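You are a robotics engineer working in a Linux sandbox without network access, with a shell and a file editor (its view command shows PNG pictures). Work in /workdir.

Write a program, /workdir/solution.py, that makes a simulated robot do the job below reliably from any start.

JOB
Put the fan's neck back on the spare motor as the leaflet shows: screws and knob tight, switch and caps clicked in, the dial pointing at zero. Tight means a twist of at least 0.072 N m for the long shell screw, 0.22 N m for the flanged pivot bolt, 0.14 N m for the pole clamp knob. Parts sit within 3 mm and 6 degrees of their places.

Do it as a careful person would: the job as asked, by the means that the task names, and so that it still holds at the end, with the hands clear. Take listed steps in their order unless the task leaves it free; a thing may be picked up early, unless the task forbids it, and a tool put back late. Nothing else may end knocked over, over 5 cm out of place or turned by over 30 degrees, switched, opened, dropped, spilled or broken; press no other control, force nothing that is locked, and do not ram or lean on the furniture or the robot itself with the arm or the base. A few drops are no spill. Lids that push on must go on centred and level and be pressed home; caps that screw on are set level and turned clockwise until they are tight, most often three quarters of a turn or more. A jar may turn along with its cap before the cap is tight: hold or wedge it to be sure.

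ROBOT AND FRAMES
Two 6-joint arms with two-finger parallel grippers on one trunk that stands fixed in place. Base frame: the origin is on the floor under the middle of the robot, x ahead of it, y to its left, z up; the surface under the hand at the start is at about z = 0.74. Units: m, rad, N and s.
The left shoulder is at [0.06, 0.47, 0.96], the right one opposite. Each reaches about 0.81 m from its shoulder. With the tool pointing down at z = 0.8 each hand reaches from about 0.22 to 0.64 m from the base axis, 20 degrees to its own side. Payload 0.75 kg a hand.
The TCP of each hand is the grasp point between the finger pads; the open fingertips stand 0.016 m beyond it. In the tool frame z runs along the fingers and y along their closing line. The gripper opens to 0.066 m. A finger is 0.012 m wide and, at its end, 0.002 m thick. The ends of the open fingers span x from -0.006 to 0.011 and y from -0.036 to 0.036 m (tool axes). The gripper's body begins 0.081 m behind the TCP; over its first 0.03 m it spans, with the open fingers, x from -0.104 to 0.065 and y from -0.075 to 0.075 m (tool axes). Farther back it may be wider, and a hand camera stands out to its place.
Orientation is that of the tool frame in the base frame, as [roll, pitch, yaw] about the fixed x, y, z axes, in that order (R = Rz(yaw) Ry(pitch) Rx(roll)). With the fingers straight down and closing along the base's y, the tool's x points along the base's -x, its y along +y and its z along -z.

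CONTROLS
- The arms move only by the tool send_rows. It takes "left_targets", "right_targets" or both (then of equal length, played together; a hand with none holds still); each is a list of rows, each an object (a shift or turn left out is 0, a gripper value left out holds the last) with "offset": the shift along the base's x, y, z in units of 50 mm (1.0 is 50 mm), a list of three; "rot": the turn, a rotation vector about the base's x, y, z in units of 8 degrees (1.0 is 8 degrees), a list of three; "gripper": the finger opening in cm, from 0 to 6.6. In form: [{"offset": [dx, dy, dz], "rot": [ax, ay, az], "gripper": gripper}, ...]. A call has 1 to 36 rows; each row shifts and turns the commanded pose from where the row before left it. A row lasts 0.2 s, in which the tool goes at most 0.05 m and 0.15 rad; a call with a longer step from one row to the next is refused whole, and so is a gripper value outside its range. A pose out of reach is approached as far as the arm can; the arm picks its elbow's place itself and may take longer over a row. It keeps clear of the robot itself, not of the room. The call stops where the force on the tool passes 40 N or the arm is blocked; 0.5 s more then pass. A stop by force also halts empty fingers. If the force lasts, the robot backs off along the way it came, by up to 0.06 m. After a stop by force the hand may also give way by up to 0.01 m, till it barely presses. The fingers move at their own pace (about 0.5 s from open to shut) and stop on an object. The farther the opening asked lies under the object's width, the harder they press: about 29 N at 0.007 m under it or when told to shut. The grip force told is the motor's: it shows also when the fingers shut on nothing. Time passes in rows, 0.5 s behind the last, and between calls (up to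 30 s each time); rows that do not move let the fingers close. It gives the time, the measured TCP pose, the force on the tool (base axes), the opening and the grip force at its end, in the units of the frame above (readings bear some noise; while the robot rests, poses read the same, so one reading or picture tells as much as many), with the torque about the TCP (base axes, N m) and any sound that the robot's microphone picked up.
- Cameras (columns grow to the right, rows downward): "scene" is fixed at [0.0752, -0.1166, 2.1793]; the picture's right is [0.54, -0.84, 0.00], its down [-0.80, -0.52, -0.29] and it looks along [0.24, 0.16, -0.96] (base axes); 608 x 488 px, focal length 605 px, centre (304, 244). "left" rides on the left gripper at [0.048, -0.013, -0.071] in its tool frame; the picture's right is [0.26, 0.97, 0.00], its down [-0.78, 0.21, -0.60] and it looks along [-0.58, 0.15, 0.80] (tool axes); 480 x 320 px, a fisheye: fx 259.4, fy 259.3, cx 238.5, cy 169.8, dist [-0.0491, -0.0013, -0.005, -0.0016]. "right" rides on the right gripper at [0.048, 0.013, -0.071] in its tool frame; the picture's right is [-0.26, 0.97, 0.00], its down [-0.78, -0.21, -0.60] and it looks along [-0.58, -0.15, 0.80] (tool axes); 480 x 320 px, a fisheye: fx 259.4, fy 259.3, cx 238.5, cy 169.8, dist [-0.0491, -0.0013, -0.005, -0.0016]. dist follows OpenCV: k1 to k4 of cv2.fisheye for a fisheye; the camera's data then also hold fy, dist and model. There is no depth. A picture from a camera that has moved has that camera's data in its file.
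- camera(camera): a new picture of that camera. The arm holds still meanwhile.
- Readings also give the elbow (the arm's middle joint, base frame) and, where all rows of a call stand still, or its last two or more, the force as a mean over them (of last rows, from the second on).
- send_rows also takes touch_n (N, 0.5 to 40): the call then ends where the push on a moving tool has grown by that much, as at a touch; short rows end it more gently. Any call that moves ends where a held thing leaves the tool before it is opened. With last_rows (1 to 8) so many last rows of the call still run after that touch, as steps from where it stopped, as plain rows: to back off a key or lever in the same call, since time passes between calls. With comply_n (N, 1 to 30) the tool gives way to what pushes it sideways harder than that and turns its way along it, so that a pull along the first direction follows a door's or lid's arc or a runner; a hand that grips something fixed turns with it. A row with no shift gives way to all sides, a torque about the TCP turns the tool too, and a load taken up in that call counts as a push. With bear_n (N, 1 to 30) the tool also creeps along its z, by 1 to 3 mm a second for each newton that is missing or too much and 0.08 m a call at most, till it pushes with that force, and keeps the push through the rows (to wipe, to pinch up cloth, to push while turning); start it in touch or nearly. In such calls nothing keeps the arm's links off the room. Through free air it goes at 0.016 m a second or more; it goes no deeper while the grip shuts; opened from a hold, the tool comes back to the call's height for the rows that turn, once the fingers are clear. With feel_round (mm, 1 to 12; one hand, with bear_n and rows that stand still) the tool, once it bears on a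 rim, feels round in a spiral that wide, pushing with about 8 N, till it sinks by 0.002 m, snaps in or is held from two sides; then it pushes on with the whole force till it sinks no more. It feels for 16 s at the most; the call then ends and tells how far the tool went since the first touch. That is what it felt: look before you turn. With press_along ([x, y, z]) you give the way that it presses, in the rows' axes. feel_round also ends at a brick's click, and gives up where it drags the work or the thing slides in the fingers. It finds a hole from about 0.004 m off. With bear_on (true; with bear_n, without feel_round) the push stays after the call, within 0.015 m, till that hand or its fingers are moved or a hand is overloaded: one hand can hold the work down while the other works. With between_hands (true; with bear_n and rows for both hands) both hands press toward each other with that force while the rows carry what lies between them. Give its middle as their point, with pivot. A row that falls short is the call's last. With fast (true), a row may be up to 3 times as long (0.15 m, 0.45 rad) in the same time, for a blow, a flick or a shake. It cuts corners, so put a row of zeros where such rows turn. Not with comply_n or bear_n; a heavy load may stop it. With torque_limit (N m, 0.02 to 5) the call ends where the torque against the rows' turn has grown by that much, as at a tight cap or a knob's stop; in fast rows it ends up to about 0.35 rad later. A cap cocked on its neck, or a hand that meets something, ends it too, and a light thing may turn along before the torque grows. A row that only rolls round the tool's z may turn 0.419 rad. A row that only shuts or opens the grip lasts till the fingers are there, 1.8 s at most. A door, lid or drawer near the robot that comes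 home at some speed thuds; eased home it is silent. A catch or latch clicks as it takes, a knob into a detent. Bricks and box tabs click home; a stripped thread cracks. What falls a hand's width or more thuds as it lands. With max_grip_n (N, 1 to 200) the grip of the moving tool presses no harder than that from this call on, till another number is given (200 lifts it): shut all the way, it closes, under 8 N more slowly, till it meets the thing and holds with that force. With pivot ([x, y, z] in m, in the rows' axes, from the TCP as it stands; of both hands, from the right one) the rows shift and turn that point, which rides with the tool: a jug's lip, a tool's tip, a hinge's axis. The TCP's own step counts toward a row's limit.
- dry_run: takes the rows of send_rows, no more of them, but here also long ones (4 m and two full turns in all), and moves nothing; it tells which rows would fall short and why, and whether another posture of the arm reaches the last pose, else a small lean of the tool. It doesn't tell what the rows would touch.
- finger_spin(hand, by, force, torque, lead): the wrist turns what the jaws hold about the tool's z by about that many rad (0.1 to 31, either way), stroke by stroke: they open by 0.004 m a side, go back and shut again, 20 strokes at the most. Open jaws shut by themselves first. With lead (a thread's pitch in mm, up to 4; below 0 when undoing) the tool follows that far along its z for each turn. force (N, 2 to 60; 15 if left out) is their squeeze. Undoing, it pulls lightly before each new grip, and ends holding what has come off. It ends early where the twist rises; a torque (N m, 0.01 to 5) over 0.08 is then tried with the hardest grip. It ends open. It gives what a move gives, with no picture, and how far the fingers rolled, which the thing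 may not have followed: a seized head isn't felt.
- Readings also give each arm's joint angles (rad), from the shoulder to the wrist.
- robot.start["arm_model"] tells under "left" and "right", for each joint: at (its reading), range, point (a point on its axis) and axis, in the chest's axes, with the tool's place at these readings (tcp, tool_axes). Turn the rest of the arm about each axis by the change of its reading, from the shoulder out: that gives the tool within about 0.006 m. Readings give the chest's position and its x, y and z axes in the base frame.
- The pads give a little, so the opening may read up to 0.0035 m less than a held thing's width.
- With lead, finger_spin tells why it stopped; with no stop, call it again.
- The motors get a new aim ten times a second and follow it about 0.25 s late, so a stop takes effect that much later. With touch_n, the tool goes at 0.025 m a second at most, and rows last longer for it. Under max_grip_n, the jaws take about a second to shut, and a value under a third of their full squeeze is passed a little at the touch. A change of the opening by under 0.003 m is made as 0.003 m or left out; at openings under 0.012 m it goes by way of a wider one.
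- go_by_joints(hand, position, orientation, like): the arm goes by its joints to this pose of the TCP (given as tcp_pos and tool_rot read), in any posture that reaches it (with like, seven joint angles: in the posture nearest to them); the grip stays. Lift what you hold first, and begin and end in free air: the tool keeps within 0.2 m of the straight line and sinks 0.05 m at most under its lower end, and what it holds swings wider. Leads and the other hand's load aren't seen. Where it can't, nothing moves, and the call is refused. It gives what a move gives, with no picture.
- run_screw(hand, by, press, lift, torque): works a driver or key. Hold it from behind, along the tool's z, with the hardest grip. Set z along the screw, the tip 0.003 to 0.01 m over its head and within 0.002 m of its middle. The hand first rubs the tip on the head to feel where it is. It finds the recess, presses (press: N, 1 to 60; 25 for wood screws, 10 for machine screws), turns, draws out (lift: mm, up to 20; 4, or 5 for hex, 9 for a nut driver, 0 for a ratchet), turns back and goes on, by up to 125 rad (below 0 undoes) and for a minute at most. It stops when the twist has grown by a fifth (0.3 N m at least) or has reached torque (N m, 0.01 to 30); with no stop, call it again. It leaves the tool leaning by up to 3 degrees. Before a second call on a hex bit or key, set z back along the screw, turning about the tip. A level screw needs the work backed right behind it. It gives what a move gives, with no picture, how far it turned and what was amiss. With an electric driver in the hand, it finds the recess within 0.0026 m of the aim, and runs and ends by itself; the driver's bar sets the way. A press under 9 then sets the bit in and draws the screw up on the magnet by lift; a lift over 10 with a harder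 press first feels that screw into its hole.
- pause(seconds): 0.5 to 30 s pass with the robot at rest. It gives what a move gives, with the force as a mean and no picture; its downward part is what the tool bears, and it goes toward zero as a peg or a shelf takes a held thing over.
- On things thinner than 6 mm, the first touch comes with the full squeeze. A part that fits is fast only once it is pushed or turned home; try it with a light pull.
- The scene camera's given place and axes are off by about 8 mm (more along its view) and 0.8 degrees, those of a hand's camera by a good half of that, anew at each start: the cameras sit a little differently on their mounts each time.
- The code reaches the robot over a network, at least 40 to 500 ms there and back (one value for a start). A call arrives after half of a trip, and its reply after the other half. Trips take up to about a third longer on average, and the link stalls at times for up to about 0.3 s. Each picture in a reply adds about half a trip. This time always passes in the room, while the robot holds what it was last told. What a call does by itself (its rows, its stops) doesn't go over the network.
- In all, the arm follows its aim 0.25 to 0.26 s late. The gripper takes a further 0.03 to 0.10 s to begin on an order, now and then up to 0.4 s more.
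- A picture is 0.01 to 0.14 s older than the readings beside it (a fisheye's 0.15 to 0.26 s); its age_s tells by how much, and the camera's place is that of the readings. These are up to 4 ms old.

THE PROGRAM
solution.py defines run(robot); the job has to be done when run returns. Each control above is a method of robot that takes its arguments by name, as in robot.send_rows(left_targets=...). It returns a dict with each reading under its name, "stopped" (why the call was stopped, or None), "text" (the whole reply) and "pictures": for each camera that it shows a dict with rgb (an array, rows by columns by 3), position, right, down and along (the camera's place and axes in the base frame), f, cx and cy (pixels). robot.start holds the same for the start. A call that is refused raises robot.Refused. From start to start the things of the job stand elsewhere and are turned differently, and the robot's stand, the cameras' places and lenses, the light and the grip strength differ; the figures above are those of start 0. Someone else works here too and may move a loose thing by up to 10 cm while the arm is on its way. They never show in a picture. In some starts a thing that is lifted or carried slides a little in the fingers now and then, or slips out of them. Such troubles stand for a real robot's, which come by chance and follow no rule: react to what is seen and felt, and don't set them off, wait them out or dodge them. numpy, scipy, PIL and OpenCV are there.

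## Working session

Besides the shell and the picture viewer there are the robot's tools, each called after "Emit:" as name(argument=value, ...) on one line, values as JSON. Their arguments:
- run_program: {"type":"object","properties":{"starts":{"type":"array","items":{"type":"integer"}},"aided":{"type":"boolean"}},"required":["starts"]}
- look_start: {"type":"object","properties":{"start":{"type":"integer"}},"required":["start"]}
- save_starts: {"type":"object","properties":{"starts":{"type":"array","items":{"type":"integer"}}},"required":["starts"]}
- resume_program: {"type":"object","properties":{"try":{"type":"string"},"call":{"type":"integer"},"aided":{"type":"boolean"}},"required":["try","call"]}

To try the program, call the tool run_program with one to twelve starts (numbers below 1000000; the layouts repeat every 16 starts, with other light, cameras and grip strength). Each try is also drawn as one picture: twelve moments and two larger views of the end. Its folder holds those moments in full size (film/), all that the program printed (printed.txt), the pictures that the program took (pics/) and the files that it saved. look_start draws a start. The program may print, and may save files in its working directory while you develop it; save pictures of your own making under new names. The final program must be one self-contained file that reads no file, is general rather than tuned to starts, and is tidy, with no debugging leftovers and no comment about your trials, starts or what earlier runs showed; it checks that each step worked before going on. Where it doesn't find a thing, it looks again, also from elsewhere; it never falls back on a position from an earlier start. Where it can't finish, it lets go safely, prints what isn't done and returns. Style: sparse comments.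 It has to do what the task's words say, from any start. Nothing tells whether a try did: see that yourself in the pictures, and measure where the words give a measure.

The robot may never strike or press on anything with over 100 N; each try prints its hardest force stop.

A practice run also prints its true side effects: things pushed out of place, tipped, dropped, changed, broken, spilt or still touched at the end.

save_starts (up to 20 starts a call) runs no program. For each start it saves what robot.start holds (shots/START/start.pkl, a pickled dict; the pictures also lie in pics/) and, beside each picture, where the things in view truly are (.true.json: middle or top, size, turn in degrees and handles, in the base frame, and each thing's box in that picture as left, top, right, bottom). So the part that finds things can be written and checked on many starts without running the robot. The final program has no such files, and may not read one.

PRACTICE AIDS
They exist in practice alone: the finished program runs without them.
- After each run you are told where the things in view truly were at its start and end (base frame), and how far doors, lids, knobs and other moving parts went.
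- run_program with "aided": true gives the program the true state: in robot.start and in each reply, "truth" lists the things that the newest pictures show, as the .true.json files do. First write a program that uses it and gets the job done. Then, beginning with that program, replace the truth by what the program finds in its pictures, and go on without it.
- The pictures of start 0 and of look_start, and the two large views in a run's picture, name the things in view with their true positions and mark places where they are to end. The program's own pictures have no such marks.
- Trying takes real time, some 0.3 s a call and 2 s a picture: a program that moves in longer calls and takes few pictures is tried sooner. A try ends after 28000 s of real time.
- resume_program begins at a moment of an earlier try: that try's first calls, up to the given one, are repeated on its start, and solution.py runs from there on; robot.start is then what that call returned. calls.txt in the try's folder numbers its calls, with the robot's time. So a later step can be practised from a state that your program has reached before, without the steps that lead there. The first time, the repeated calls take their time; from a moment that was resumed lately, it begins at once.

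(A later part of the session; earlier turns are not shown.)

```bash
cd /workdir; cat src/e_parts*; cat dev/mk.py dev/m_job.py dev/ed.py dev/L
```

```text
# ---------------------------------------------------------------- the parts

ROUND = 24
# Redness and brightness beside the table's wood.
BLACK, WHITE, GREY, STEEL, RED, BROWN, ORANGE = (0, -1.8), (0, 0.9), (0, 0.4), (0, 0), (0.85, -0.9), (0.35, -0.9), (0.35, -0.3)


def hand_points():
    """Points of the shut right hand: place, the way it goes as the jaws open, and the room that it needs."""
    rows = []
    for side, z in itertools.product((1, -1), (15.6, 12, 8, 3, -3, -10, -19, -30, -41)):
        s = (15.6 - z) / 56.6
        for x, y in itertools.product(np.linspace(-3.4 - 16 * s, 8.6 + 12.4 * s, 3), (5 * s, 2 + 19 * s)):
            rows.append((x, side * y, z, side, 0.6 + 4 * s))
    rows += [(x, side * y, -53, side, 6) for side in (1, -1) for x in (-22, 0, 23) for y in (5, 21)]
    rows += [(x, side * 15, -66, side, 12) for side in (1, -1) for x in (-12, 12)]
    rows += [(x, y, -86, 0, 15.5) for x in (-7, 7) for y in np.linspace(-65, 65, 9)]
    rows += [(x, y, z, 0, 20) for y in (-9, 9) for x, z in ((-93, -100), (-80, -116))]
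    rows += [(-52, 0, -118, 0, 22), (-22, 0, -115, 0, 25), (-5, 0, -115, 0, 21), (54, 15, -80, 0, 14), (35, 8, -88, 0, 7)]
    rows += [(0, 0, z, 0, 37) for z in (-152, -178)]
    return np.array(rows) * [MM, MM, MM, 0.5, MM]


HAND = hand_points()


def pinch(z, width, x=0.0, across=(0,), dislike=0.0, askew=0):
    """Places where the pads can close on a part: frame (closing along its y), width, a cost, and how far askew will do to fetch it."""
    return [(shift(x, 0, z) @ (turn(EZ, a) if np.isscalar(a) else a), width * MM, dislike, askew) for a in across]


class Thing:
    """A shape, and T, where it is believed to be."""

    def __init__(self, shape, T=None):
        self.shape, self.T, self.sure = shape, T, False


class Part(Thing):
    """A loose part, the ways it can rest and those it may be set down in.

    It fits again after 1 / fold of a turn about its z, and looks the same after that or after 1 / looks of a turn.
    A slender one is held so that the camera sees its tip, and needs a steady hand.
    """

    def __init__(self, name, shape, fold, colour, pinches, rests=(0,), stays=None, looks=None, slender=False):
        super().__init__(shape)
        self.name, self.fold, self.colour, self.slender = name, fold, colour, slender
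        self.fitted, self.wound, self.misses = False, 0.0, 0
        self.turns, self.alike = (spun(2, np.arange(n) * 2 * np.pi / n) for n in (fold, looks or fold))
        points = np.vstack([shape.edges(eye)[:, :3] for eye in (EX, EY)])
        self.points = points[np.unique((points / (0.13 * shape.radius)).round(), axis=0, return_index=True)[1]]
        leans = [[turn(EY, r) if np.isscalar(r) else r for r in ways] for ways in (rests, stays or rests[:1])]
        self.rests, self.stays = ([lifted(R, -(points @ R[2, :3]).min()) for R in ways] for ways in leans)
        grips = [(F @ turn(EZ, flip) @ turn(EY, tilt) @ DOWN @ pose(-PAD), *rest)
                 for F, *rest in pinches for flip in ((0, 180) if fold % 2 or F[2, 1] or F[0, 3] else (0,)) for tilt in np.arange(-180, 180, 7.5)]
        grips = [g for g in grips if shape.distance(apply(g[0], HAND[:, :3] + HAND[:, 3:4] * EY * (g[1] + 2 * MM))).min() > 0]
        grips = [g for g in grips if not slender or inv(g[0])[0, 3] > 6 * MM]
        self.grips, self.widths, self.dislikes, self.askews = map(np.array, zip(*grips))

    def facing(self, T, way):
        """Of the poses that look like T, the one whose x axis points most nearly a given way."""
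        return max(T @ self.alike, key=lambda T: T[:3, 0] @ way)

    def resting(self, T):
        """The rest that is nearest to a pose."""
        return max(self.rests, key=lambda rest: ((T @ self.alike)[:, 2, :3] @ rest[2, :3]).max())

    def settled(self, T, floor):
        """The pose in which it comes to rest when let go at T."""
        rest = max(self.resting(T) @ self.alike, key=lambda rest: T[2, :3] @ rest[2, :3])
        R = T @ inv(rest)
        rest = turn(EZ, heading([R[0, 0] + R[1, 1], R[1, 0] - R[0, 1]])) @ rest
        return pose([*(apply(T, self.shape.middle) - apply(rest, self.shape.middle))[:2], floor]) @ rest

    def bite(self, tools, widths):
        """For some tool poses, how far from their tips both jaws still meet the part."""
        depths, shares = np.arange(1, 17, 1.5) * MM, np.array([[0.47, 0.4], [-0.47, -0.4]])
        tools = (inv(self.T) @ tools @ pose(TIP + PAD * EX))[:, None, None, None, :3]
        points = tools[..., 3] + tools[..., 1] * (widths[:, None, None] * shares)[..., None, None] - tools[..., 2] * depths[:, None]
        return np.where(self.shape.distance(points) < 0, depths, 0.5 * MM).max((2, 3)).min(1)

    def doubt(self, T, mm, degrees, point=None, rolled=0):
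        """Covariance in the part's frame, from deviations about its middle or a point, in the axes that T is given in."""
        A = adjoint(inv(T) @ pose(apply(T, self.shape.middle) if point is None else point))
        A[5] *= self.fold != ROUND
        return A @ spread(mm, degrees) @ A.T + spread(0, (0, 0, rolled * (4 < self.fold < ROUND)))


def make_parts():
    around, flat = np.arange(0, 180, 30), turn(EX, 90)
    screws = [Part(f"{side} shell screw", screw_shape(), ROUND, STEEL, pinch(42.5, 8.2) + pinch(42, 8.2, -2.9, dislike=2)
                   + pinch(24, 4.8, -1.2, dislike=1, askew=40), (87,), slender=True) for side in ("left", "right")]
    return dict(
        ring=Part("tilt ring", ring_shape(), ROUND, BLACK, pinch(5, 37.4) + pinch(7, 37.4, dislike=0.3)),
        lower=Part("lower shell", lower_shape(), 1, WHITE, pinch(28, 38.6, -59), (0, 180)),
        switch=Part("switch", switch_shape(), 1, BROWN, pinch(18, 27.5, across=(0, 90))
                    + pinch(14, 27.5, across=(0, 90), dislike=0.5, askew=20), (0, 90), (0, 90), looks=4),
        terminal=Part("terminal block", terminal_shape(), 2, ORANGE,
                      pinch(16, 13.4, askew=40) + pinch(16, 31.4, across=(90,)), (0, flat, 90)),
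        capacitor=Part("capacitor", capacitor_shape(), 2, BLACK, pinch(21, 13.6, askew=40) + pinch(21, 31.7, across=(90,)), (0, flat)),
        sleeve=Part("pole sleeve", sleeve_shape(), ROUND, BLACK, pinch(0, 31.8, askew=40) + pinch(0, 52, 11, (flat,), 1, 10)
                    + pinch(-17, 31.8, dislike=1, askew=20) + pinch(17, 31.8, dislike=1, askew=20)
                    + pinch(-22, 7, 13.5, (90,), 3, 60) + pinch(22, 7, 13.5, (90,), 3, 60), (90, 0)),
        upper=Part("upper shell", upper_shape(), 1, WHITE, pinch(25, 14.4, -79.5, (90,))),
        screw1=screws[0],
        screw2=screws[1],
        washer=Part("washer", washer_shape(), ROUND, RED, pinch(3.6, 27.4) + pinch(5, 27.4, dislike=0.3) + pinch(6, 27.4, dislike=1)),
        bolt=Part("pivot bolt", bolt_shape(), ROUND, STEEL, pinch(25, 20.8) + pinch(14, 4.6, dislike=1, askew=50)
                  + pinch(26.5, 8, -7, (turn(EY, 19) @ flat,), dislike=2, askew=20), (71, 180), (71, 90)),
        bush=Part("cord bush", bush_shape(), ROUND, BLACK, pinch(13, 15.8), (0, 90, 180), (0, 90)),
        cap=Part("pivot cap", cap_shape(), ROUND, GREY, pinch(8, 34.6)),
        knob=Part("clamp knob", knob_shape(), 8, BLACK, pinch(22, 29.6, across=(0, 15, 30), askew=20)
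                  + pinch(18.5, 29.6, across=(0, 22), dislike=1), (51, 90, 0, 180, 148), (51, 86)),
        dial=Part("dial", dial_shape(), 1, BLACK, pinch(18, 6.4) + pinch(8, 34, across=around, dislike=0.3)),
    )


class Seat:
    """Where a part goes on its base part. Its point `lead` meets the rim `entry` millimetres higher, and is surely in below `inside`.

    It is let go `drop` above its place. `push` is the height of its top and the opening of the fingers that press on it.
    """

    def __init__(self, base, T, entry, inside, lead=(0, 0, 0), drop=0.0, push=(), thread=None):
        self.base, self.T, self.push, self.thread = base, T, [v * MM for v in push], thread
        self.entry, self.inside, self.lead, self.drop = entry * MM, inside * MM, np.array(lead) * MM, drop * MM


class Thread:
    """The twist that a fastener needs, its pitch and turns, the height of its recess if any, and where the fingertips hold it."""

    def __init__(self, torque, pitch, turns, head, level, width, flanged=False):
        self.torque, self.turns, self.flanged = torque, turns, flanged
        self.pitch, self.head, self.level, self.opening = np.array([pitch, head, level, width + 8.5]) * MM

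    def proud(self, wound):
        """How far it still stands out after some turns."""
        return max(self.turns - wound, 0) * self.pitch


# In the leaflet's order.
SEATS = dict(
    ring=Seat(None, shift(0, 0, 57.7), 21.5, 17),
    lower=Seat(None, shift(-71.7, 0, 46), 13, 10, (71.7, 0, 20.5)),
    switch=Seat("lower", shift(0, 0, 9.7) @ turn(EZ, -90), 5, 4.2, push=(27.7, 14)),
    terminal=Seat("lower", shift(26.5, 0, 9.7) @ turn(EZ, 90), 5, 2.5),
    capacitor=Seat("lower", shift(-26.5, 0, 9.7) @ turn(EZ, 90), 5, 2.5),
    sleeve=Seat("lower", shift(-77, 0, 29.6) @ turn(EY, 90), 16, 13, drop=5),
    upper=Seat("lower", shift(0, 0, 30), 13, 10),
    screw1=Seat("upper", shift(0, 34.8, -10.8), 40.3, 20, drop=5, thread=Thread(0.072, 0.8, 6.1, 43.9, 41.8, 8.2)),
    screw2=Seat("upper", shift(0, -34.8, -10.8), 40.3, 20, drop=5, thread=Thread(0.072, 0.8, 6.1, 43.9, 41.8, 8.2)),
    washer=Seat(None, shift(0, 0, 75.9), 3.5, 2.3),
    bolt=Seat(None, shift(0, 0, 56.3), 23, 15, drop=6, thread=Thread(0.22, 0.9, 6.5, 29.3, 25.3, 9.2, flanged=True)),
    bush=Seat("upper", shift(31, 0, 30.1), 6.3, 4.2, push=(17.8, 8)),
    cap=Seat(None, shift(0, 0, 75.2), 10, 7, push=(14, 12)),
    knob=Seat("upper", shift(-79.5, 0, 20), 11, 8, drop=5, thread=Thread(0.14, 1.1, 5, 0, 17.5, 31)),
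    dial=Seat("upper", shift(0, 0, 30.5) @ turn(EZ, 90), 6.5, 6.5, push=(22.9, 0)),
)
# mk.py main.py "dict(...)"  -> development build ; mk.py final -> plain build
import sys,glob,re
src=re.sub(r'~(?=-?\d)','',''.join(open(f).read() for f in sorted(glob.glob('/workdir/src/[a-y]_*.py'))))
R=lambda f:open('/workdir/dev/'+f).read()
open('/workdir/solution.py','w').write("import os\nos.environ['OPENBLAS_NUM_THREADS']='1'\n"+src+R('aid.py')+R('hooks.py')+'CFG=%s\n'%sys.argv[2]+R(sys.argv[1]))
def main(job):
    if not CFG.get('state'):
        job.survey()
        for k,p in job.parts.items(): say('seen',k,p.sure,'MISSING' if p.T is None else off_truth(p,p.T))
    if CFG.get('first'): exec(CFG['first'],globals(),dict(job=job))
    for key in CFG.get('steps',list(SEATS)):
        snapshot(key)
        try:
            if key in CFG.get('exp',()):
                if not job.parts[key].fitted: job.persist(key,job.advance)
                snapshot('turn_'+key); globals()['exp_'+key](job)
            else: job.fit_part(key)
        except Exception as e:
            say('FAILED',key,e if isinstance(e,Trouble) else traceback.format_exc()); print('FAILED',key,str(e)[:80])
            if any(a.held is job.driver for a in job.arms): break
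            try: job.withdraw(job.busy)
            except Exception as e: say('no withdraw',e)
            if key in('lower','upper'): break
        if SPY.truth: say('RESULT',key,off_truth(job.parts[key],job.seat_of(key)))
    job.clear_hands()
def exp_screw2(job):
    if job.arms[0].held is None:
        for k in('screw1','screw2'): job.persist(k,job.twirl); snapshot('twirled')
        job.wield_driver(); snapshot('wield')
    for k in('screw1','screw2'): job.persist(k,job.drive)
    snapshot('stow'); job.stow_driver()
import re
def sub(f,a,b,cnt=1):
    f='/workdir/'+(f if '/' in f else __import__('glob').glob('/workdir/src/'+f+'_*')[0][9:]); s=open(f).read(); assert a in s,('missing',a[:60]); open(f,'w').write(s.replace(a,b) if cnt==0 else s.replace(a,b,cnt))
def put(f,name,text):
    """Replaces the def/class of that name (at the indentation of text)."""
    f='/workdir/'+(f if '/' in f else __import__('glob').glob('/workdir/src/'+f+'_*')[0][9:]); s=open(f).read()
    m=re.search(r'^( *)(def|class) %s\b.*\n(?:(?:\1 .*)?\n)*'%name,s,re.M); assert m,name
    old=m.group(0); tail=old[len(old.rstrip('\n')):]
    open(f,'w').write(s[:m.start()]+(text.strip('\n')+tail if text.strip() else '')+s[m.end():])
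#!/bin/bash
# L run from to [exclude]
sed -n "/${2:-.}/,/${3:-STEP end}/p" /workdir/runs/$1/log.txt | sed 's/.*Fz-\?[0-9]*;//' | grep -v "${4:-settled}" | cut -c1-${W:-170}
```

```bash
cd /workdir; cat src/f_room*; cat dev/hooks.py
```

```text
# ---------------------------------------------------------------- finding a way

FAR = 40 * MM


def lattice(low, high, step):
    """Points on the table, rows along x and columns along y."""
    x, y = np.meshgrid(np.arange(low[0], high[0], step), np.arange(low[1], high[1], step), indexing="ij")
    return np.stack([x, y, np.full(x.shape, TABLE)], -1)


Take = collections.namedtuple("Take", "cost arm grip tool opening", defaults=[None] * 4)


class Room:
    """What stands where, and which moves keep clear of it."""

    def __init__(self, robot):
        self.robot = robot
        self.arms = [Arm(robot, "left"), Arm(robot, "right")]
        fixtures = cradle_shape() + stands_shape()
        self.wood = fixtures + Shape([box(*TOP, (-20, 0))])
        self.bench = Thing(fixtures + motor_shape() + surroundings_shape())
        self.leaflet = Thing(leaflet_shape())
        self.trunk = Thing(Shape([box((-150, 182), 1260, (700, 832))]), np.eye(4))
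        self.parts = make_parts()
        self.driver = Part("screwdriver", driver_shape(), 4, None, pinch(109, 27), (95,))
        self.hand, self.busy = hand_shape(), self.arms[0]
        self.random = np.random.default_rng(0)

    def things(self, *but):
        """All that stands round the busy hand, among it the other hand if that holds something out."""
        but += (self.busy.held,)
        found = [(p.shape, p.T) for p in (self.bench, self.leaflet, self.trunk, self.driver, *self.parts.values()) if p.T is not None and p not in but]
        return found + [(self.hand, arm.tool) for arm in self.arms if arm.held is not None and arm is not self.busy]

    def free_arms(self):
        return [arm for arm in self.arms if arm.held is None]

    def distance(self, points, things, limit=FAR):
        """From points to the nearest of the things, up to a limit."""
        flat = points.reshape(-1, 3)
        out = np.full(len(flat), limit)
        for shape, T in things:
            ids = np.flatnonzero(((flat - apply(T, shape.middle)) ** 2).sum(1) < (shape.radius + limit) ** 2)
            local = apply(inv(T), flat[ids])
            close = (local.max(0, initial=-9) > shape.lows - limit) & (local.min(0, initial=9) < shape.highs + limit)
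            for i in np.flatnonzero(close.all(1)):
                near = ((local > shape.lows[i] - limit) & (local < shape.highs[i] + limit)).all(1)
                if near.any():
                    out[ids[near]] = np.minimum(out[ids[near]], shape.solids[i].distance(local[near]))
        return out.reshape(points.shape[:-1])

    def clearance(self, arm, q, opening, things, load=None, enough=10 * MM):
        """The least room to spare around the hand, the forearm and a load, for a stack of joint values."""
        elbow, wrist, tool = (arm.base(arm.errors) @ T for T in arm.chain(q + arm.errors[6:12]))
        local = HAND[:, :3] + HAND[:, 3:4] * EY * (np.zeros(len(q)) + opening)[:, None, None]
        local[..., 1] *= -np.sign(arm.shoulder[1])
        needs = HAND[:, 4]
        if load is not None:
            local, needs = np.concatenate([local, np.tile(load, (len(q), 1, 1))], 1), np.r_[needs, np.zeros(len(load))]
        points = local @ tool[:, :3, :3].transpose(0, 2, 1) + tool[:, None, :3, 3]
        forearm = wrist[:, None, :3, 3] + np.linspace(0, 0.7, 7)[:, None] * (elbow - wrist)[:, None, :3, 3]
        points, needs = np.concatenate([points, forearm], 1), np.r_[needs, np.linspace(41, 52, 7) * MM]
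        spare = np.minimum((points[..., 2] - TABLE - needs + 4 * np.maximum(points[..., 2] - TABLE - needs, 0)).min(1), enough)
        for group in (needs < 11 * MM, needs >= 11 * MM):
            gaps = self.distance(points[:, group], things, needs[group].max() + enough) - needs[group]
            spare = np.minimum(spare, gaps.min(1))
        return spare

    def effort(self, arm, tools, openings, things, sloping=14, least=0.0):
        """A cost for each tool pose; infinite where the hand can't come down to it or its jaws slope too much."""
        cost = np.full(len(tools), np.inf)
        tilt, slope = np.arccos(np.clip(-tools[:, 2, 2], -1, 1)) / DEG, np.abs(tools[:, 2, 1]) / (sloping * DEG)
        ids = np.flatnonzero((tilt < 63) & (slope < 1))
        q, above = arm.joints(tools[ids]), arm.joints(lifted(tools[ids], 35 * MM))
        stretch = np.maximum(arm.stretch(q), arm.stretch(above))
        cost[ids] = ((tilt[ids] / 32) ** 2 + 5 * slope[ids] ** 2 + 0.03 * q[:, 5] ** 2 + np.exp((0.2 - q[:, 4]) / 0.12)
                     + 2 * np.exp((stretch - REACH) / (8 * MM)))
        ok = arm.allows(q) & arm.allows(above) & (np.abs(q[:, 5]) < 2.9) & (stretch < REACH - 3 * MM)
        for joints, weight in ((q, 0.6), (above, 0.4)):
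            if ok.any():
                spare = self.clearance(arm, joints[ok], (np.zeros(len(tools)) + openings)[ids[ok]], things, enough=5 * MM)
                cost[ids[ok]] += weight * (1 - spare / (5 * MM)) ** 2 + np.minimum(spare / MM, 0) ** 2
                ok[ok] = spare >= least
        cost[ids[~ok]] = np.inf
        return cost

    def grip_costs(self, part, poses, things, seated=False):
        """For each arm and each of a part's grips the least cost over equivalent poses, and the tool pose that has it."""
        tools, openings = np.concatenate(poses[:, None] @ part.grips), np.tile(part.widths, len(poses)) + (4 if seated else 9) * MM
        cost = np.array([self.effort(arm, tools, openings, things) for arm in self.arms])
        if seated and part.slender:
            cost += [arm.unsteadiness(arm.joints(tools)) for arm in self.arms]
        cost = cost.reshape(2, len(poses), -1)
        return cost.min(1) + part.dislikes / 2, tools[cost.argmin(1) * len(part.grips) + range(len(part.grips))]

    def snatch_costs(self, arm, part, pads, grips, changes, things):
        """Costs, tool poses and openings for grips that are skewed, sloped, pitched and shifted by shares of what they bear."""
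        skews, slopes, widths = changes[:, 0] * part.askews[grips] * DEG, changes[:, 1] * 30 * DEG, part.widths[grips]
        headings, aslant = np.arctan2(pads[:, 1, 1], pads[:, 0, 1]), np.arccos(np.cos(skews) * np.cos(slopes))
        tools = spun(2, headings + skews) @ spun(1, slopes) @ spun(2, -headings) @ pads @ spun(1, changes[:, 2] * 6 * DEG)
        tools[:, :3, 3] = pads[:, :3, 3] + (tools[:, :3, 0] * changes[:, 3:4] + tools[:, :3, 2] * changes[:, 4:]) * widths[:, None] / 4
        tools, openings = tools @ pose(-PAD), np.minimum((widths + 14 * MM * np.sin(aslant)) / np.cos(aslant) + 7 * MM, WIDEST)
        cost = self.effort(arm, tools, openings, [*things, (part.shape, part.T)], 32, -15 * MM)
        ok = np.isfinite(cost)
        cost += part.dislikes[grips] + (skews / 0.45) ** 2 + 2 * (changes[:, 3:] ** 2).sum(1)
        cost[ok] += (5 * MM / part.bite(tools[ok], widths[ok])) ** 2
        ok = cost < cost.min() + 5
        if ok.any():
            cost[ok] += np.minimum((self.clearance(arm, arm.joints(tools[ok]), widths[ok], things, enough=1 * MM) / MM - 1) ** 2, 5)
        return cost, tools, openings

    def snatch(self, part, things, rounds=9):
        """The cheapest way found to take a part, be it askew or off its middle, which will do for moving it to a better place."""
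        pads, best = (part.T @ part.turns)[:, None] @ part.grips @ pose(PAD), Take(25)
        upright = np.argwhere((pads[..., 2, 2] < -0.4) & (np.abs(pads[..., 2, 1]) < 0.14 + np.abs(pads[..., 2, 1]).min(0)))
        for arm in sorted(self.free_arms(), key=lambda arm: norm(arm.shoulder - part.T[:3, 3])) if len(upright) else ():
            picks, changes = upright[:0], np.zeros((0, 5))
            for tries in range(rounds):
                if best.cost < 1.5 + 0.4 * tries:
                    break
                varied = np.repeat(changes, 20, 0) + self.random.normal(0, 0.12, (20 * len(changes), 5))
                picks = np.vstack([np.repeat(picks, 20, 0), self.random.choice(upright, 1500 if len(picks) or not tries else 20000)])
                changes = np.vstack([np.clip(varied, -1, 1), self.random.uniform(-1, 1, (len(picks) - len(varied), 5)) ** (1 if tries else 3)])
                cost, tools, openings = self.snatch_costs(arm, part, pads[tuple(picks.T)], picks[:, 1], changes, things)
                if cost.min() < best.cost:
                    best = Take(cost.min(), arm, *(values[cost.argmin()] for values in (picks[:, 1], tools, openings)))
                kept = cost.argsort()[:min(np.isfinite(cost).sum(), 25)]
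                picks, changes = picks[kept], changes[kept]
        return best if best.arm else Take(np.inf)

    def stops(self, part, seats, things, sides=(0, 0.07, -0.07, 0.22, -0.2)):
        """Ways to set a part down at roomy places: the equivalent poses, their grips' costs, and the cost from there to a seat."""
        front = apply(self.bench.T, EX * TOP[0][0] * MM)[0]
        points = lattice((max(front + 0.05, 0.26), -0.36), (0.48, 0.55), 0.01).reshape(-1, 3)
        room = self.distance(points + np.array([3, 60])[:, None, None] * MM * EZ, things, part.shape.radius + 32 * MM).min(0)
        stays = [(stay, 5 * abs(stay[2, 2] - part.resting(stay)[2, 2])) for stay in part.stays]
        if not any(np.allclose(part.resting(part.T), stay) for stay in part.stays):
            stays.append((part.resting(part.T), 2))
        stops, dislikes = [], []
        for side in sides:
            spot = points[(5 * room - np.hypot(points[:, 0] - 0.32, points[:, 1] - side)).argmax()]
            room = room - (np.linalg.norm(points - spot, axis=1) < 0.045)
            for stay, dislike in stays:
                for yaw in np.arange(0, 360 / (part.fold if abs(stay[2, 2]) > 0.99 else 1), 45):
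                    T = turn(EZ, yaw) @ stay
                    stops.append(pose(spot - apply(T, part.shape.middle) * [1, 1, 0]) @ T @ part.turns)
                    dislikes.append(1 + dislike)
        there = np.array([self.grip_costs(part, poses, things)[0] for poses in stops])
        onward = self.grip_costs(part, seats, self.things(part), seated=True)[0]
        for _ in range(3):
            remaining = (there + onward).min((1, 2)) + dislikes
            onward = np.minimum(onward, (there + remaining[:, None, None]).min(0))
        return np.array(stops), there, remaining

    def route(self, part, seats):
        """How to take a part on its cheapest way to a seat, and the stops if it has to be set down between."""
        things, stops = self.things(part), None
        first, tools = self.grip_costs(part, part.T @ part.turns, things)
        total = first + self.grip_costs(part, seats, things, seated=True)[0]
        if total.min() > 1.5:
            stops = _, there, remaining = self.stops(part, seats, things)
            via = first + (there + remaining[:, None, None]).min(0)
            moved = remaining[[part.resting(T) is part.resting(part.T) for T in stops[0][:, 0]]].min() + 2
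            if moved < min(via.min(), total.min()):
                take = self.snatch(part, things)
                if take.cost + moved < min(via.min(), total.min()):
                    return take, stops
            total, stops = (via, stops) if via.min() < total.min() else (total, None)
        side, grip = np.unravel_index(total.argmin(), total.shape)
        return Take(first[side, grip] if np.isfinite(total.min()) else np.inf, self.arms[side], grip,
                    tools[side, grip], part.widths[grip] + 7 * MM), stops

    def way(self, arm, goal, width):
        """A path to joint values over and round whatever stands between."""
        load, things = None if arm.held is None else apply(arm.grasp, arm.held.points), self.things()
        ends = self.clearance(arm, np.array([arm.q, goal]), width, things, load, 25 * MM)
        ways = []
        for swing, rise in itertools.product((0, 0.3, -0.3), (0, 0.06, 0.12, 0.2, 0.3, 0.45, 0.6)):
            stops = [arm.q, *(np.clip(q + rise * np.array([swing, -1, 0, 0, 1, 0]), *arm.limits) for q in (arm.q, goal) if rise), goal]
            path = sum((arm.paced(a, b) for a, b in zip(stops, stops[1:])), [])
            fine = np.vstack([np.linspace(a, b, 2, endpoint=False) for a, b in zip([arm.q, *path], path)])
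            gone = np.r_[0, np.cumsum(np.abs(np.diff(fine, axis=0)) @ [0.5, 0.5, 0.35, 0.2, 0.2, 0.1])]
            wanted = np.minimum(np.minimum(ends[0] + gone / 5, ends[1] + (gone[-1] - gone) / 5), 25 * MM) - 3 * MM
            spare = self.clearance(arm, fine, width, things, load, 25 * MM)
            if spare.min() > min(ends.min(), 0) - 3 * MM:
                if (spare > wanted).all():
                    return path
                ways.append(((spare - wanted / 2).min() + spare.min(), path))
        if not ways:
            raise Trouble("there is no clear way")
        return max(ways, key=lambda way: way[0])[1]

    def travel(self, arm, goal, opening=None):
        self.busy = arm
        if opening is not None and opening < arm.width - 8 * MM:
            arm.grip(opening)
        arm.follow(self.way(arm, goal, max(arm.width, opening or 0)), opening, free=False)
        arm.nudge(np.zeros(6))


import pickle,time,os,traceback,re
np.set_printoptions(linewidth=220,suppress=True,precision=1)
cv2.setNumThreads(1)
class Spy:
    def __init__(s,r,n=0): s.r=r; s.start=r.start; s.Refused=r.Refused; s.n=n; s.last=r.start; s.truth=r.start.get('truth'); s.f=open('calls.pkl','wb'); pickle.dump((n,'start',{},r.start),s.f)
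    def merge(s,new):
        if new: s.truth=[t for t in s.truth or [] if t['name'] not in [u['name'] for u in new]]+list(new)
    def __getattr__(s,name):
        if name.startswith('__'): raise AttributeError(name)
        def call(**k):
            if time.time()-T0>CFG.get('limit',2400) or s.n-CFG.get('mark',s.n)>CFG.get('calls',260): raise SystemExit('limit')
            r=getattr(s.r,name)(**k); s.n+=1; s.merge(r.get('truth'))
            pickle.dump((s.n,name,k,{a:b for a,b in r.items() if a!='truth' or name=='camera'}),s.f)
            if 'clock' in r:
                s.last=r; t=[l for l in r['text'].split('\n') if l and not re.match(r'(head pan|left_|right_|chest|clock|truth|stops so|left joints allow|right joints allow)',l)]
                if t: say('TEXT',*t)
            return r
        return call
LOGF=None; SPY=None; JOB=None; T0=time.time()
def fmt(v): return ','.join('%.1f'%x for x in np.ravel(v))
def say(*w):
    print(SPY.n,'%.0fs'%SPY.last['clock'],*[fmt(x) if isinstance(x,np.ndarray) else '%.2f'%x if isinstance(x,float) else x for x in w],file=LOGF,flush=True)
def crop(p,part,T,name,others=()):
    X=apply(inv(p.T)@T,part.shape.middle[None]); k=min(6,150/(max(part.shape.radius*1.1,0.03)/norm(X)*260)); c=p.project(X)[0]
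    M=np.array([[-k,0,150+k*c[0]],[0,-k,150+k*c[1]]]); im=cv2.warpAffine(p.rgb[:,:,::-1].copy(),M,(300,300),flags=cv2.INTER_CUBIC); E=p.visible(part.shape,T,list(others),3)
    for q in (p.trace(E,T)[0]@M[:,:2].T+M[:,2] if len(E) else ()): cv2.circle(im,tuple(np.round(q*8).astype(int)),5,(255,255,0),-1,cv2.LINE_AA,3)
    cv2.putText(im,'%d %s'%(SPY.n,name),(3,14),0,0.5,(0,255,0),1); cv2.imwrite('ov/%04d_%s.jpg'%(SPY.n,name.replace(' ','_')),im)
def true_of(part):
    if not SPY.truth: return None
    if part is JOB.driver: return [t for t in SPY.truth if 'driver' in t['name']]
    key=[k for k,p in JOB.parts.items() if p is part][0]; c=[t for t in SPY.truth if NAMES.get(t['name'],'screw' if 'shell screw' in t['name'] else '')==key.rstrip('12')]
    return c
def off_truth(part,T):
    c=true_of(part)
    if not c: return ''
    m=apply(true_bench(SPY.truth)@inv(JOB.bench.T)@T,part.shape.middle); t=min(c,key=lambda t:norm(m-t['centre']))
    return 'est-true %s tilt %.0f/%s yaw %.0f/%s'%(fmt((m-t['centre'])*1000),angle(T[:3,2],EZ),t['tilt'],heading(T[:3,0]),t['yaw'])
def note(what,*a):
    if what in('refine','grasp'):
        part,pics,fit=a[:3]; T=a[3] if len(a)>3 else part.T; m=part.shape.middle
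        say(what,part.name,'n',fit.count,'score',fit.score,'moved',(apply(fit.T,m)-apply(T,m))*1000,rotvec(fit.T[:3,:3]@T[:3,:3].T)/DEG,off_truth(part,fit.T),*a[4:])
        crop(pics[-1],part,fit.T,what+' '+part.name,JOB.things(part))
    elif what in('settled','gripped','sink','press','inserted'):
        arm,T,pt=a; d=apply(arm.tool,pt)-apply(T,pt); j=arm.jacobian(arm.q,pt)[:3,1]
        if what=='settled': d[:2]-=j[:2]/j[2]*d[2]
        if what in('sink','press'): return print('   %s %s Fz%.0f;'%(what[0],fmt(d*1000) if what=='sink' else '%.1f'%((arm.tool[2,3]-TABLE)*1000),arm.force[2]),end='',file=LOGF)
        say(what,d*1000,'rot',rotvec(arm.tool[:3,:3]@T[:3,:3].T)/DEG,'F',arm.force,'w %.1f z %.1f'%(arm.width*1000,(arm.tool[2,3]-TABLE)*1000))
    elif what=='shot': CFG.get('extra') and crop(a[0].picture(),a[1],a[1].T,'shot '+a[1].name,JOB.things(a[1]))
    elif what in('found','fingers','screw'): pass
    elif what=='route':
        part,take,stops=a; say(what,part.name,float(take.cost),*([take.arm.side,'via' if stops else 'direct','tilt %.0f slope %.0f w %.0f open %.0f'%(angle(take.tool[:3,2],-EZ),take.tool[2,1]/DEG,part.widths[take.grip]*1e3,take.opening*1e3)] if take.arm else []))
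    elif what=='key': CFG['key']=a[0]
    elif what=='snapshot': snapshot(a[0])
    elif what=='stroke':
        arm,pt=a[:2]; a=(0,*a); key=CFG['key']; part=JOB.parts[key]; c=true_of(part); t=min(c,key=lambda t:norm((true_bench(SPY.truth)@inv(JOB.bench.T)@part.T)[:3,3]-t['centre'])) if c else {}
        say(what,'q5 %.2f w %.1f Fz %.0f'%(arm.q[5],arm.width*1000,arm.force[2]),(apply(arm.tool,pt)-apply(JOB.seat_of(key),EZ*SEATS[key].thread.head))*1000,'tw %.2f'%arm.twist(),t.get('centre'),t.get('yaw'),*[' '.join('%d'%round(x) for x in v) for v in a[3:]])
    elif what=='picture':
        arm=a[0]
        if CFG.get('extra') and arm.held is not None:
            p=arm.picture(); crop(p,arm.held,arm.tool@arm.grasp,'at '+arm.held.name,JOB.things()); say('held',off_truth(arm.held,arm.tool@arm.grasp))
    else: say(what,*a)
ARMKEYS=('errors','doubt','sightings','aim','way','lag','grasp')
def snapshot(key):
    J=JOB; pickle.dump(dict(n=SPY.n,start=SPY.start,truth=SPY.truth,bench=J.bench.T,driver=J.driver.T,memo=(J.meeting,J.collar_grip,{k:p.wound for k,p in J.parts.items()}),leaflet=J.leaflet.T,busy=J.arms.index(J.busy or J.arms[0]),parts={k:(p.T,p.sure,p.fitted) for k,p in J.parts.items()},arms=[{k:getattr(a,k) for k in ARMKEYS} for a in J.arms],held=[[k for k,p in dict(J.parts,driver=J.driver).items() if p is a.held] for a in J.arms]),open('state_%s.pkl'%key,'wb'))
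    CFG['mark']=SPY.n; say('STEP',key,'real %.0f cpu %.0f'%(time.time()-T0,time.process_time()))
def _locked(old):
    import fcntl,ctypes
    def new(self,pictures,*a):
        with open('/tmp/locate%d.lock'%(os.getpid()%2),'w') as f:
            fcntl.flock(f,fcntl.LOCK_EX); r=old(self,pictures,*a)
            for p in (pictures if isinstance(pictures,list) else a[0]): p.maps={}
            ctypes.CDLL(None).malloc_trim(0); return r
    return new
for _n in('locate','register'): setattr(Search,_n,_locked(getattr(Search,_n)))
def begin(robot):
    global LOGF,SPY,JOB
    CFG.update(CFG.get('by',{}).get(int(os.getcwd().split('start')[-1].split('_')[0]),{}))
    os.makedirs('ov',exist_ok=True); LOGF=open('log.txt','w'); SPY=Spy(robot)
    if CFG.get('state'):
        S=pickle.load(open('/workdir/runs/%s/state_%s.pkl'%CFG['state'],'rb')); SPY.start=S['start']; SPY.n=S['n']; SPY.truth=S.get('truth'); SPY.merge(robot.start.get('truth'))
    JOB=Job(SPY)
    if CFG.get('state'):
        JOB.bench.T=S['bench']; JOB.driver.T=S.get('driver',JOB.bench.T@DRIVER_HOLE)
        JOB.leaflet.T,JOB.leaflet.sure,JOB.busy=S['leaflet'],True,JOB.arms[S['busy']]
        for k,v in S['parts'].items(): JOB.parts[k].T,JOB.parts[k].sure,JOB.parts[k].fitted=v
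        for a,d in zip(JOB.arms,S['arms']): a.__dict__.update(d); a.read(robot.start)
        for a,h in zip(JOB.arms,S['held']): a.held=dict(JOB.parts,driver=JOB.driver)[h[0]] if h else None
        if len(S.get('memo') or ())==3:
            JOB.meeting,JOB.collar_grip,w=S['memo']
            for k in w: JOB.parts[k].wound=w[k]
    return JOB
def run(robot):
    job=begin(robot)
    try: main(job)
    except (Exception,SystemExit): say(traceback.format_exc()); print(traceback.format_exc()[-200:])
    snapshot('end'); SPY.f.close()
```

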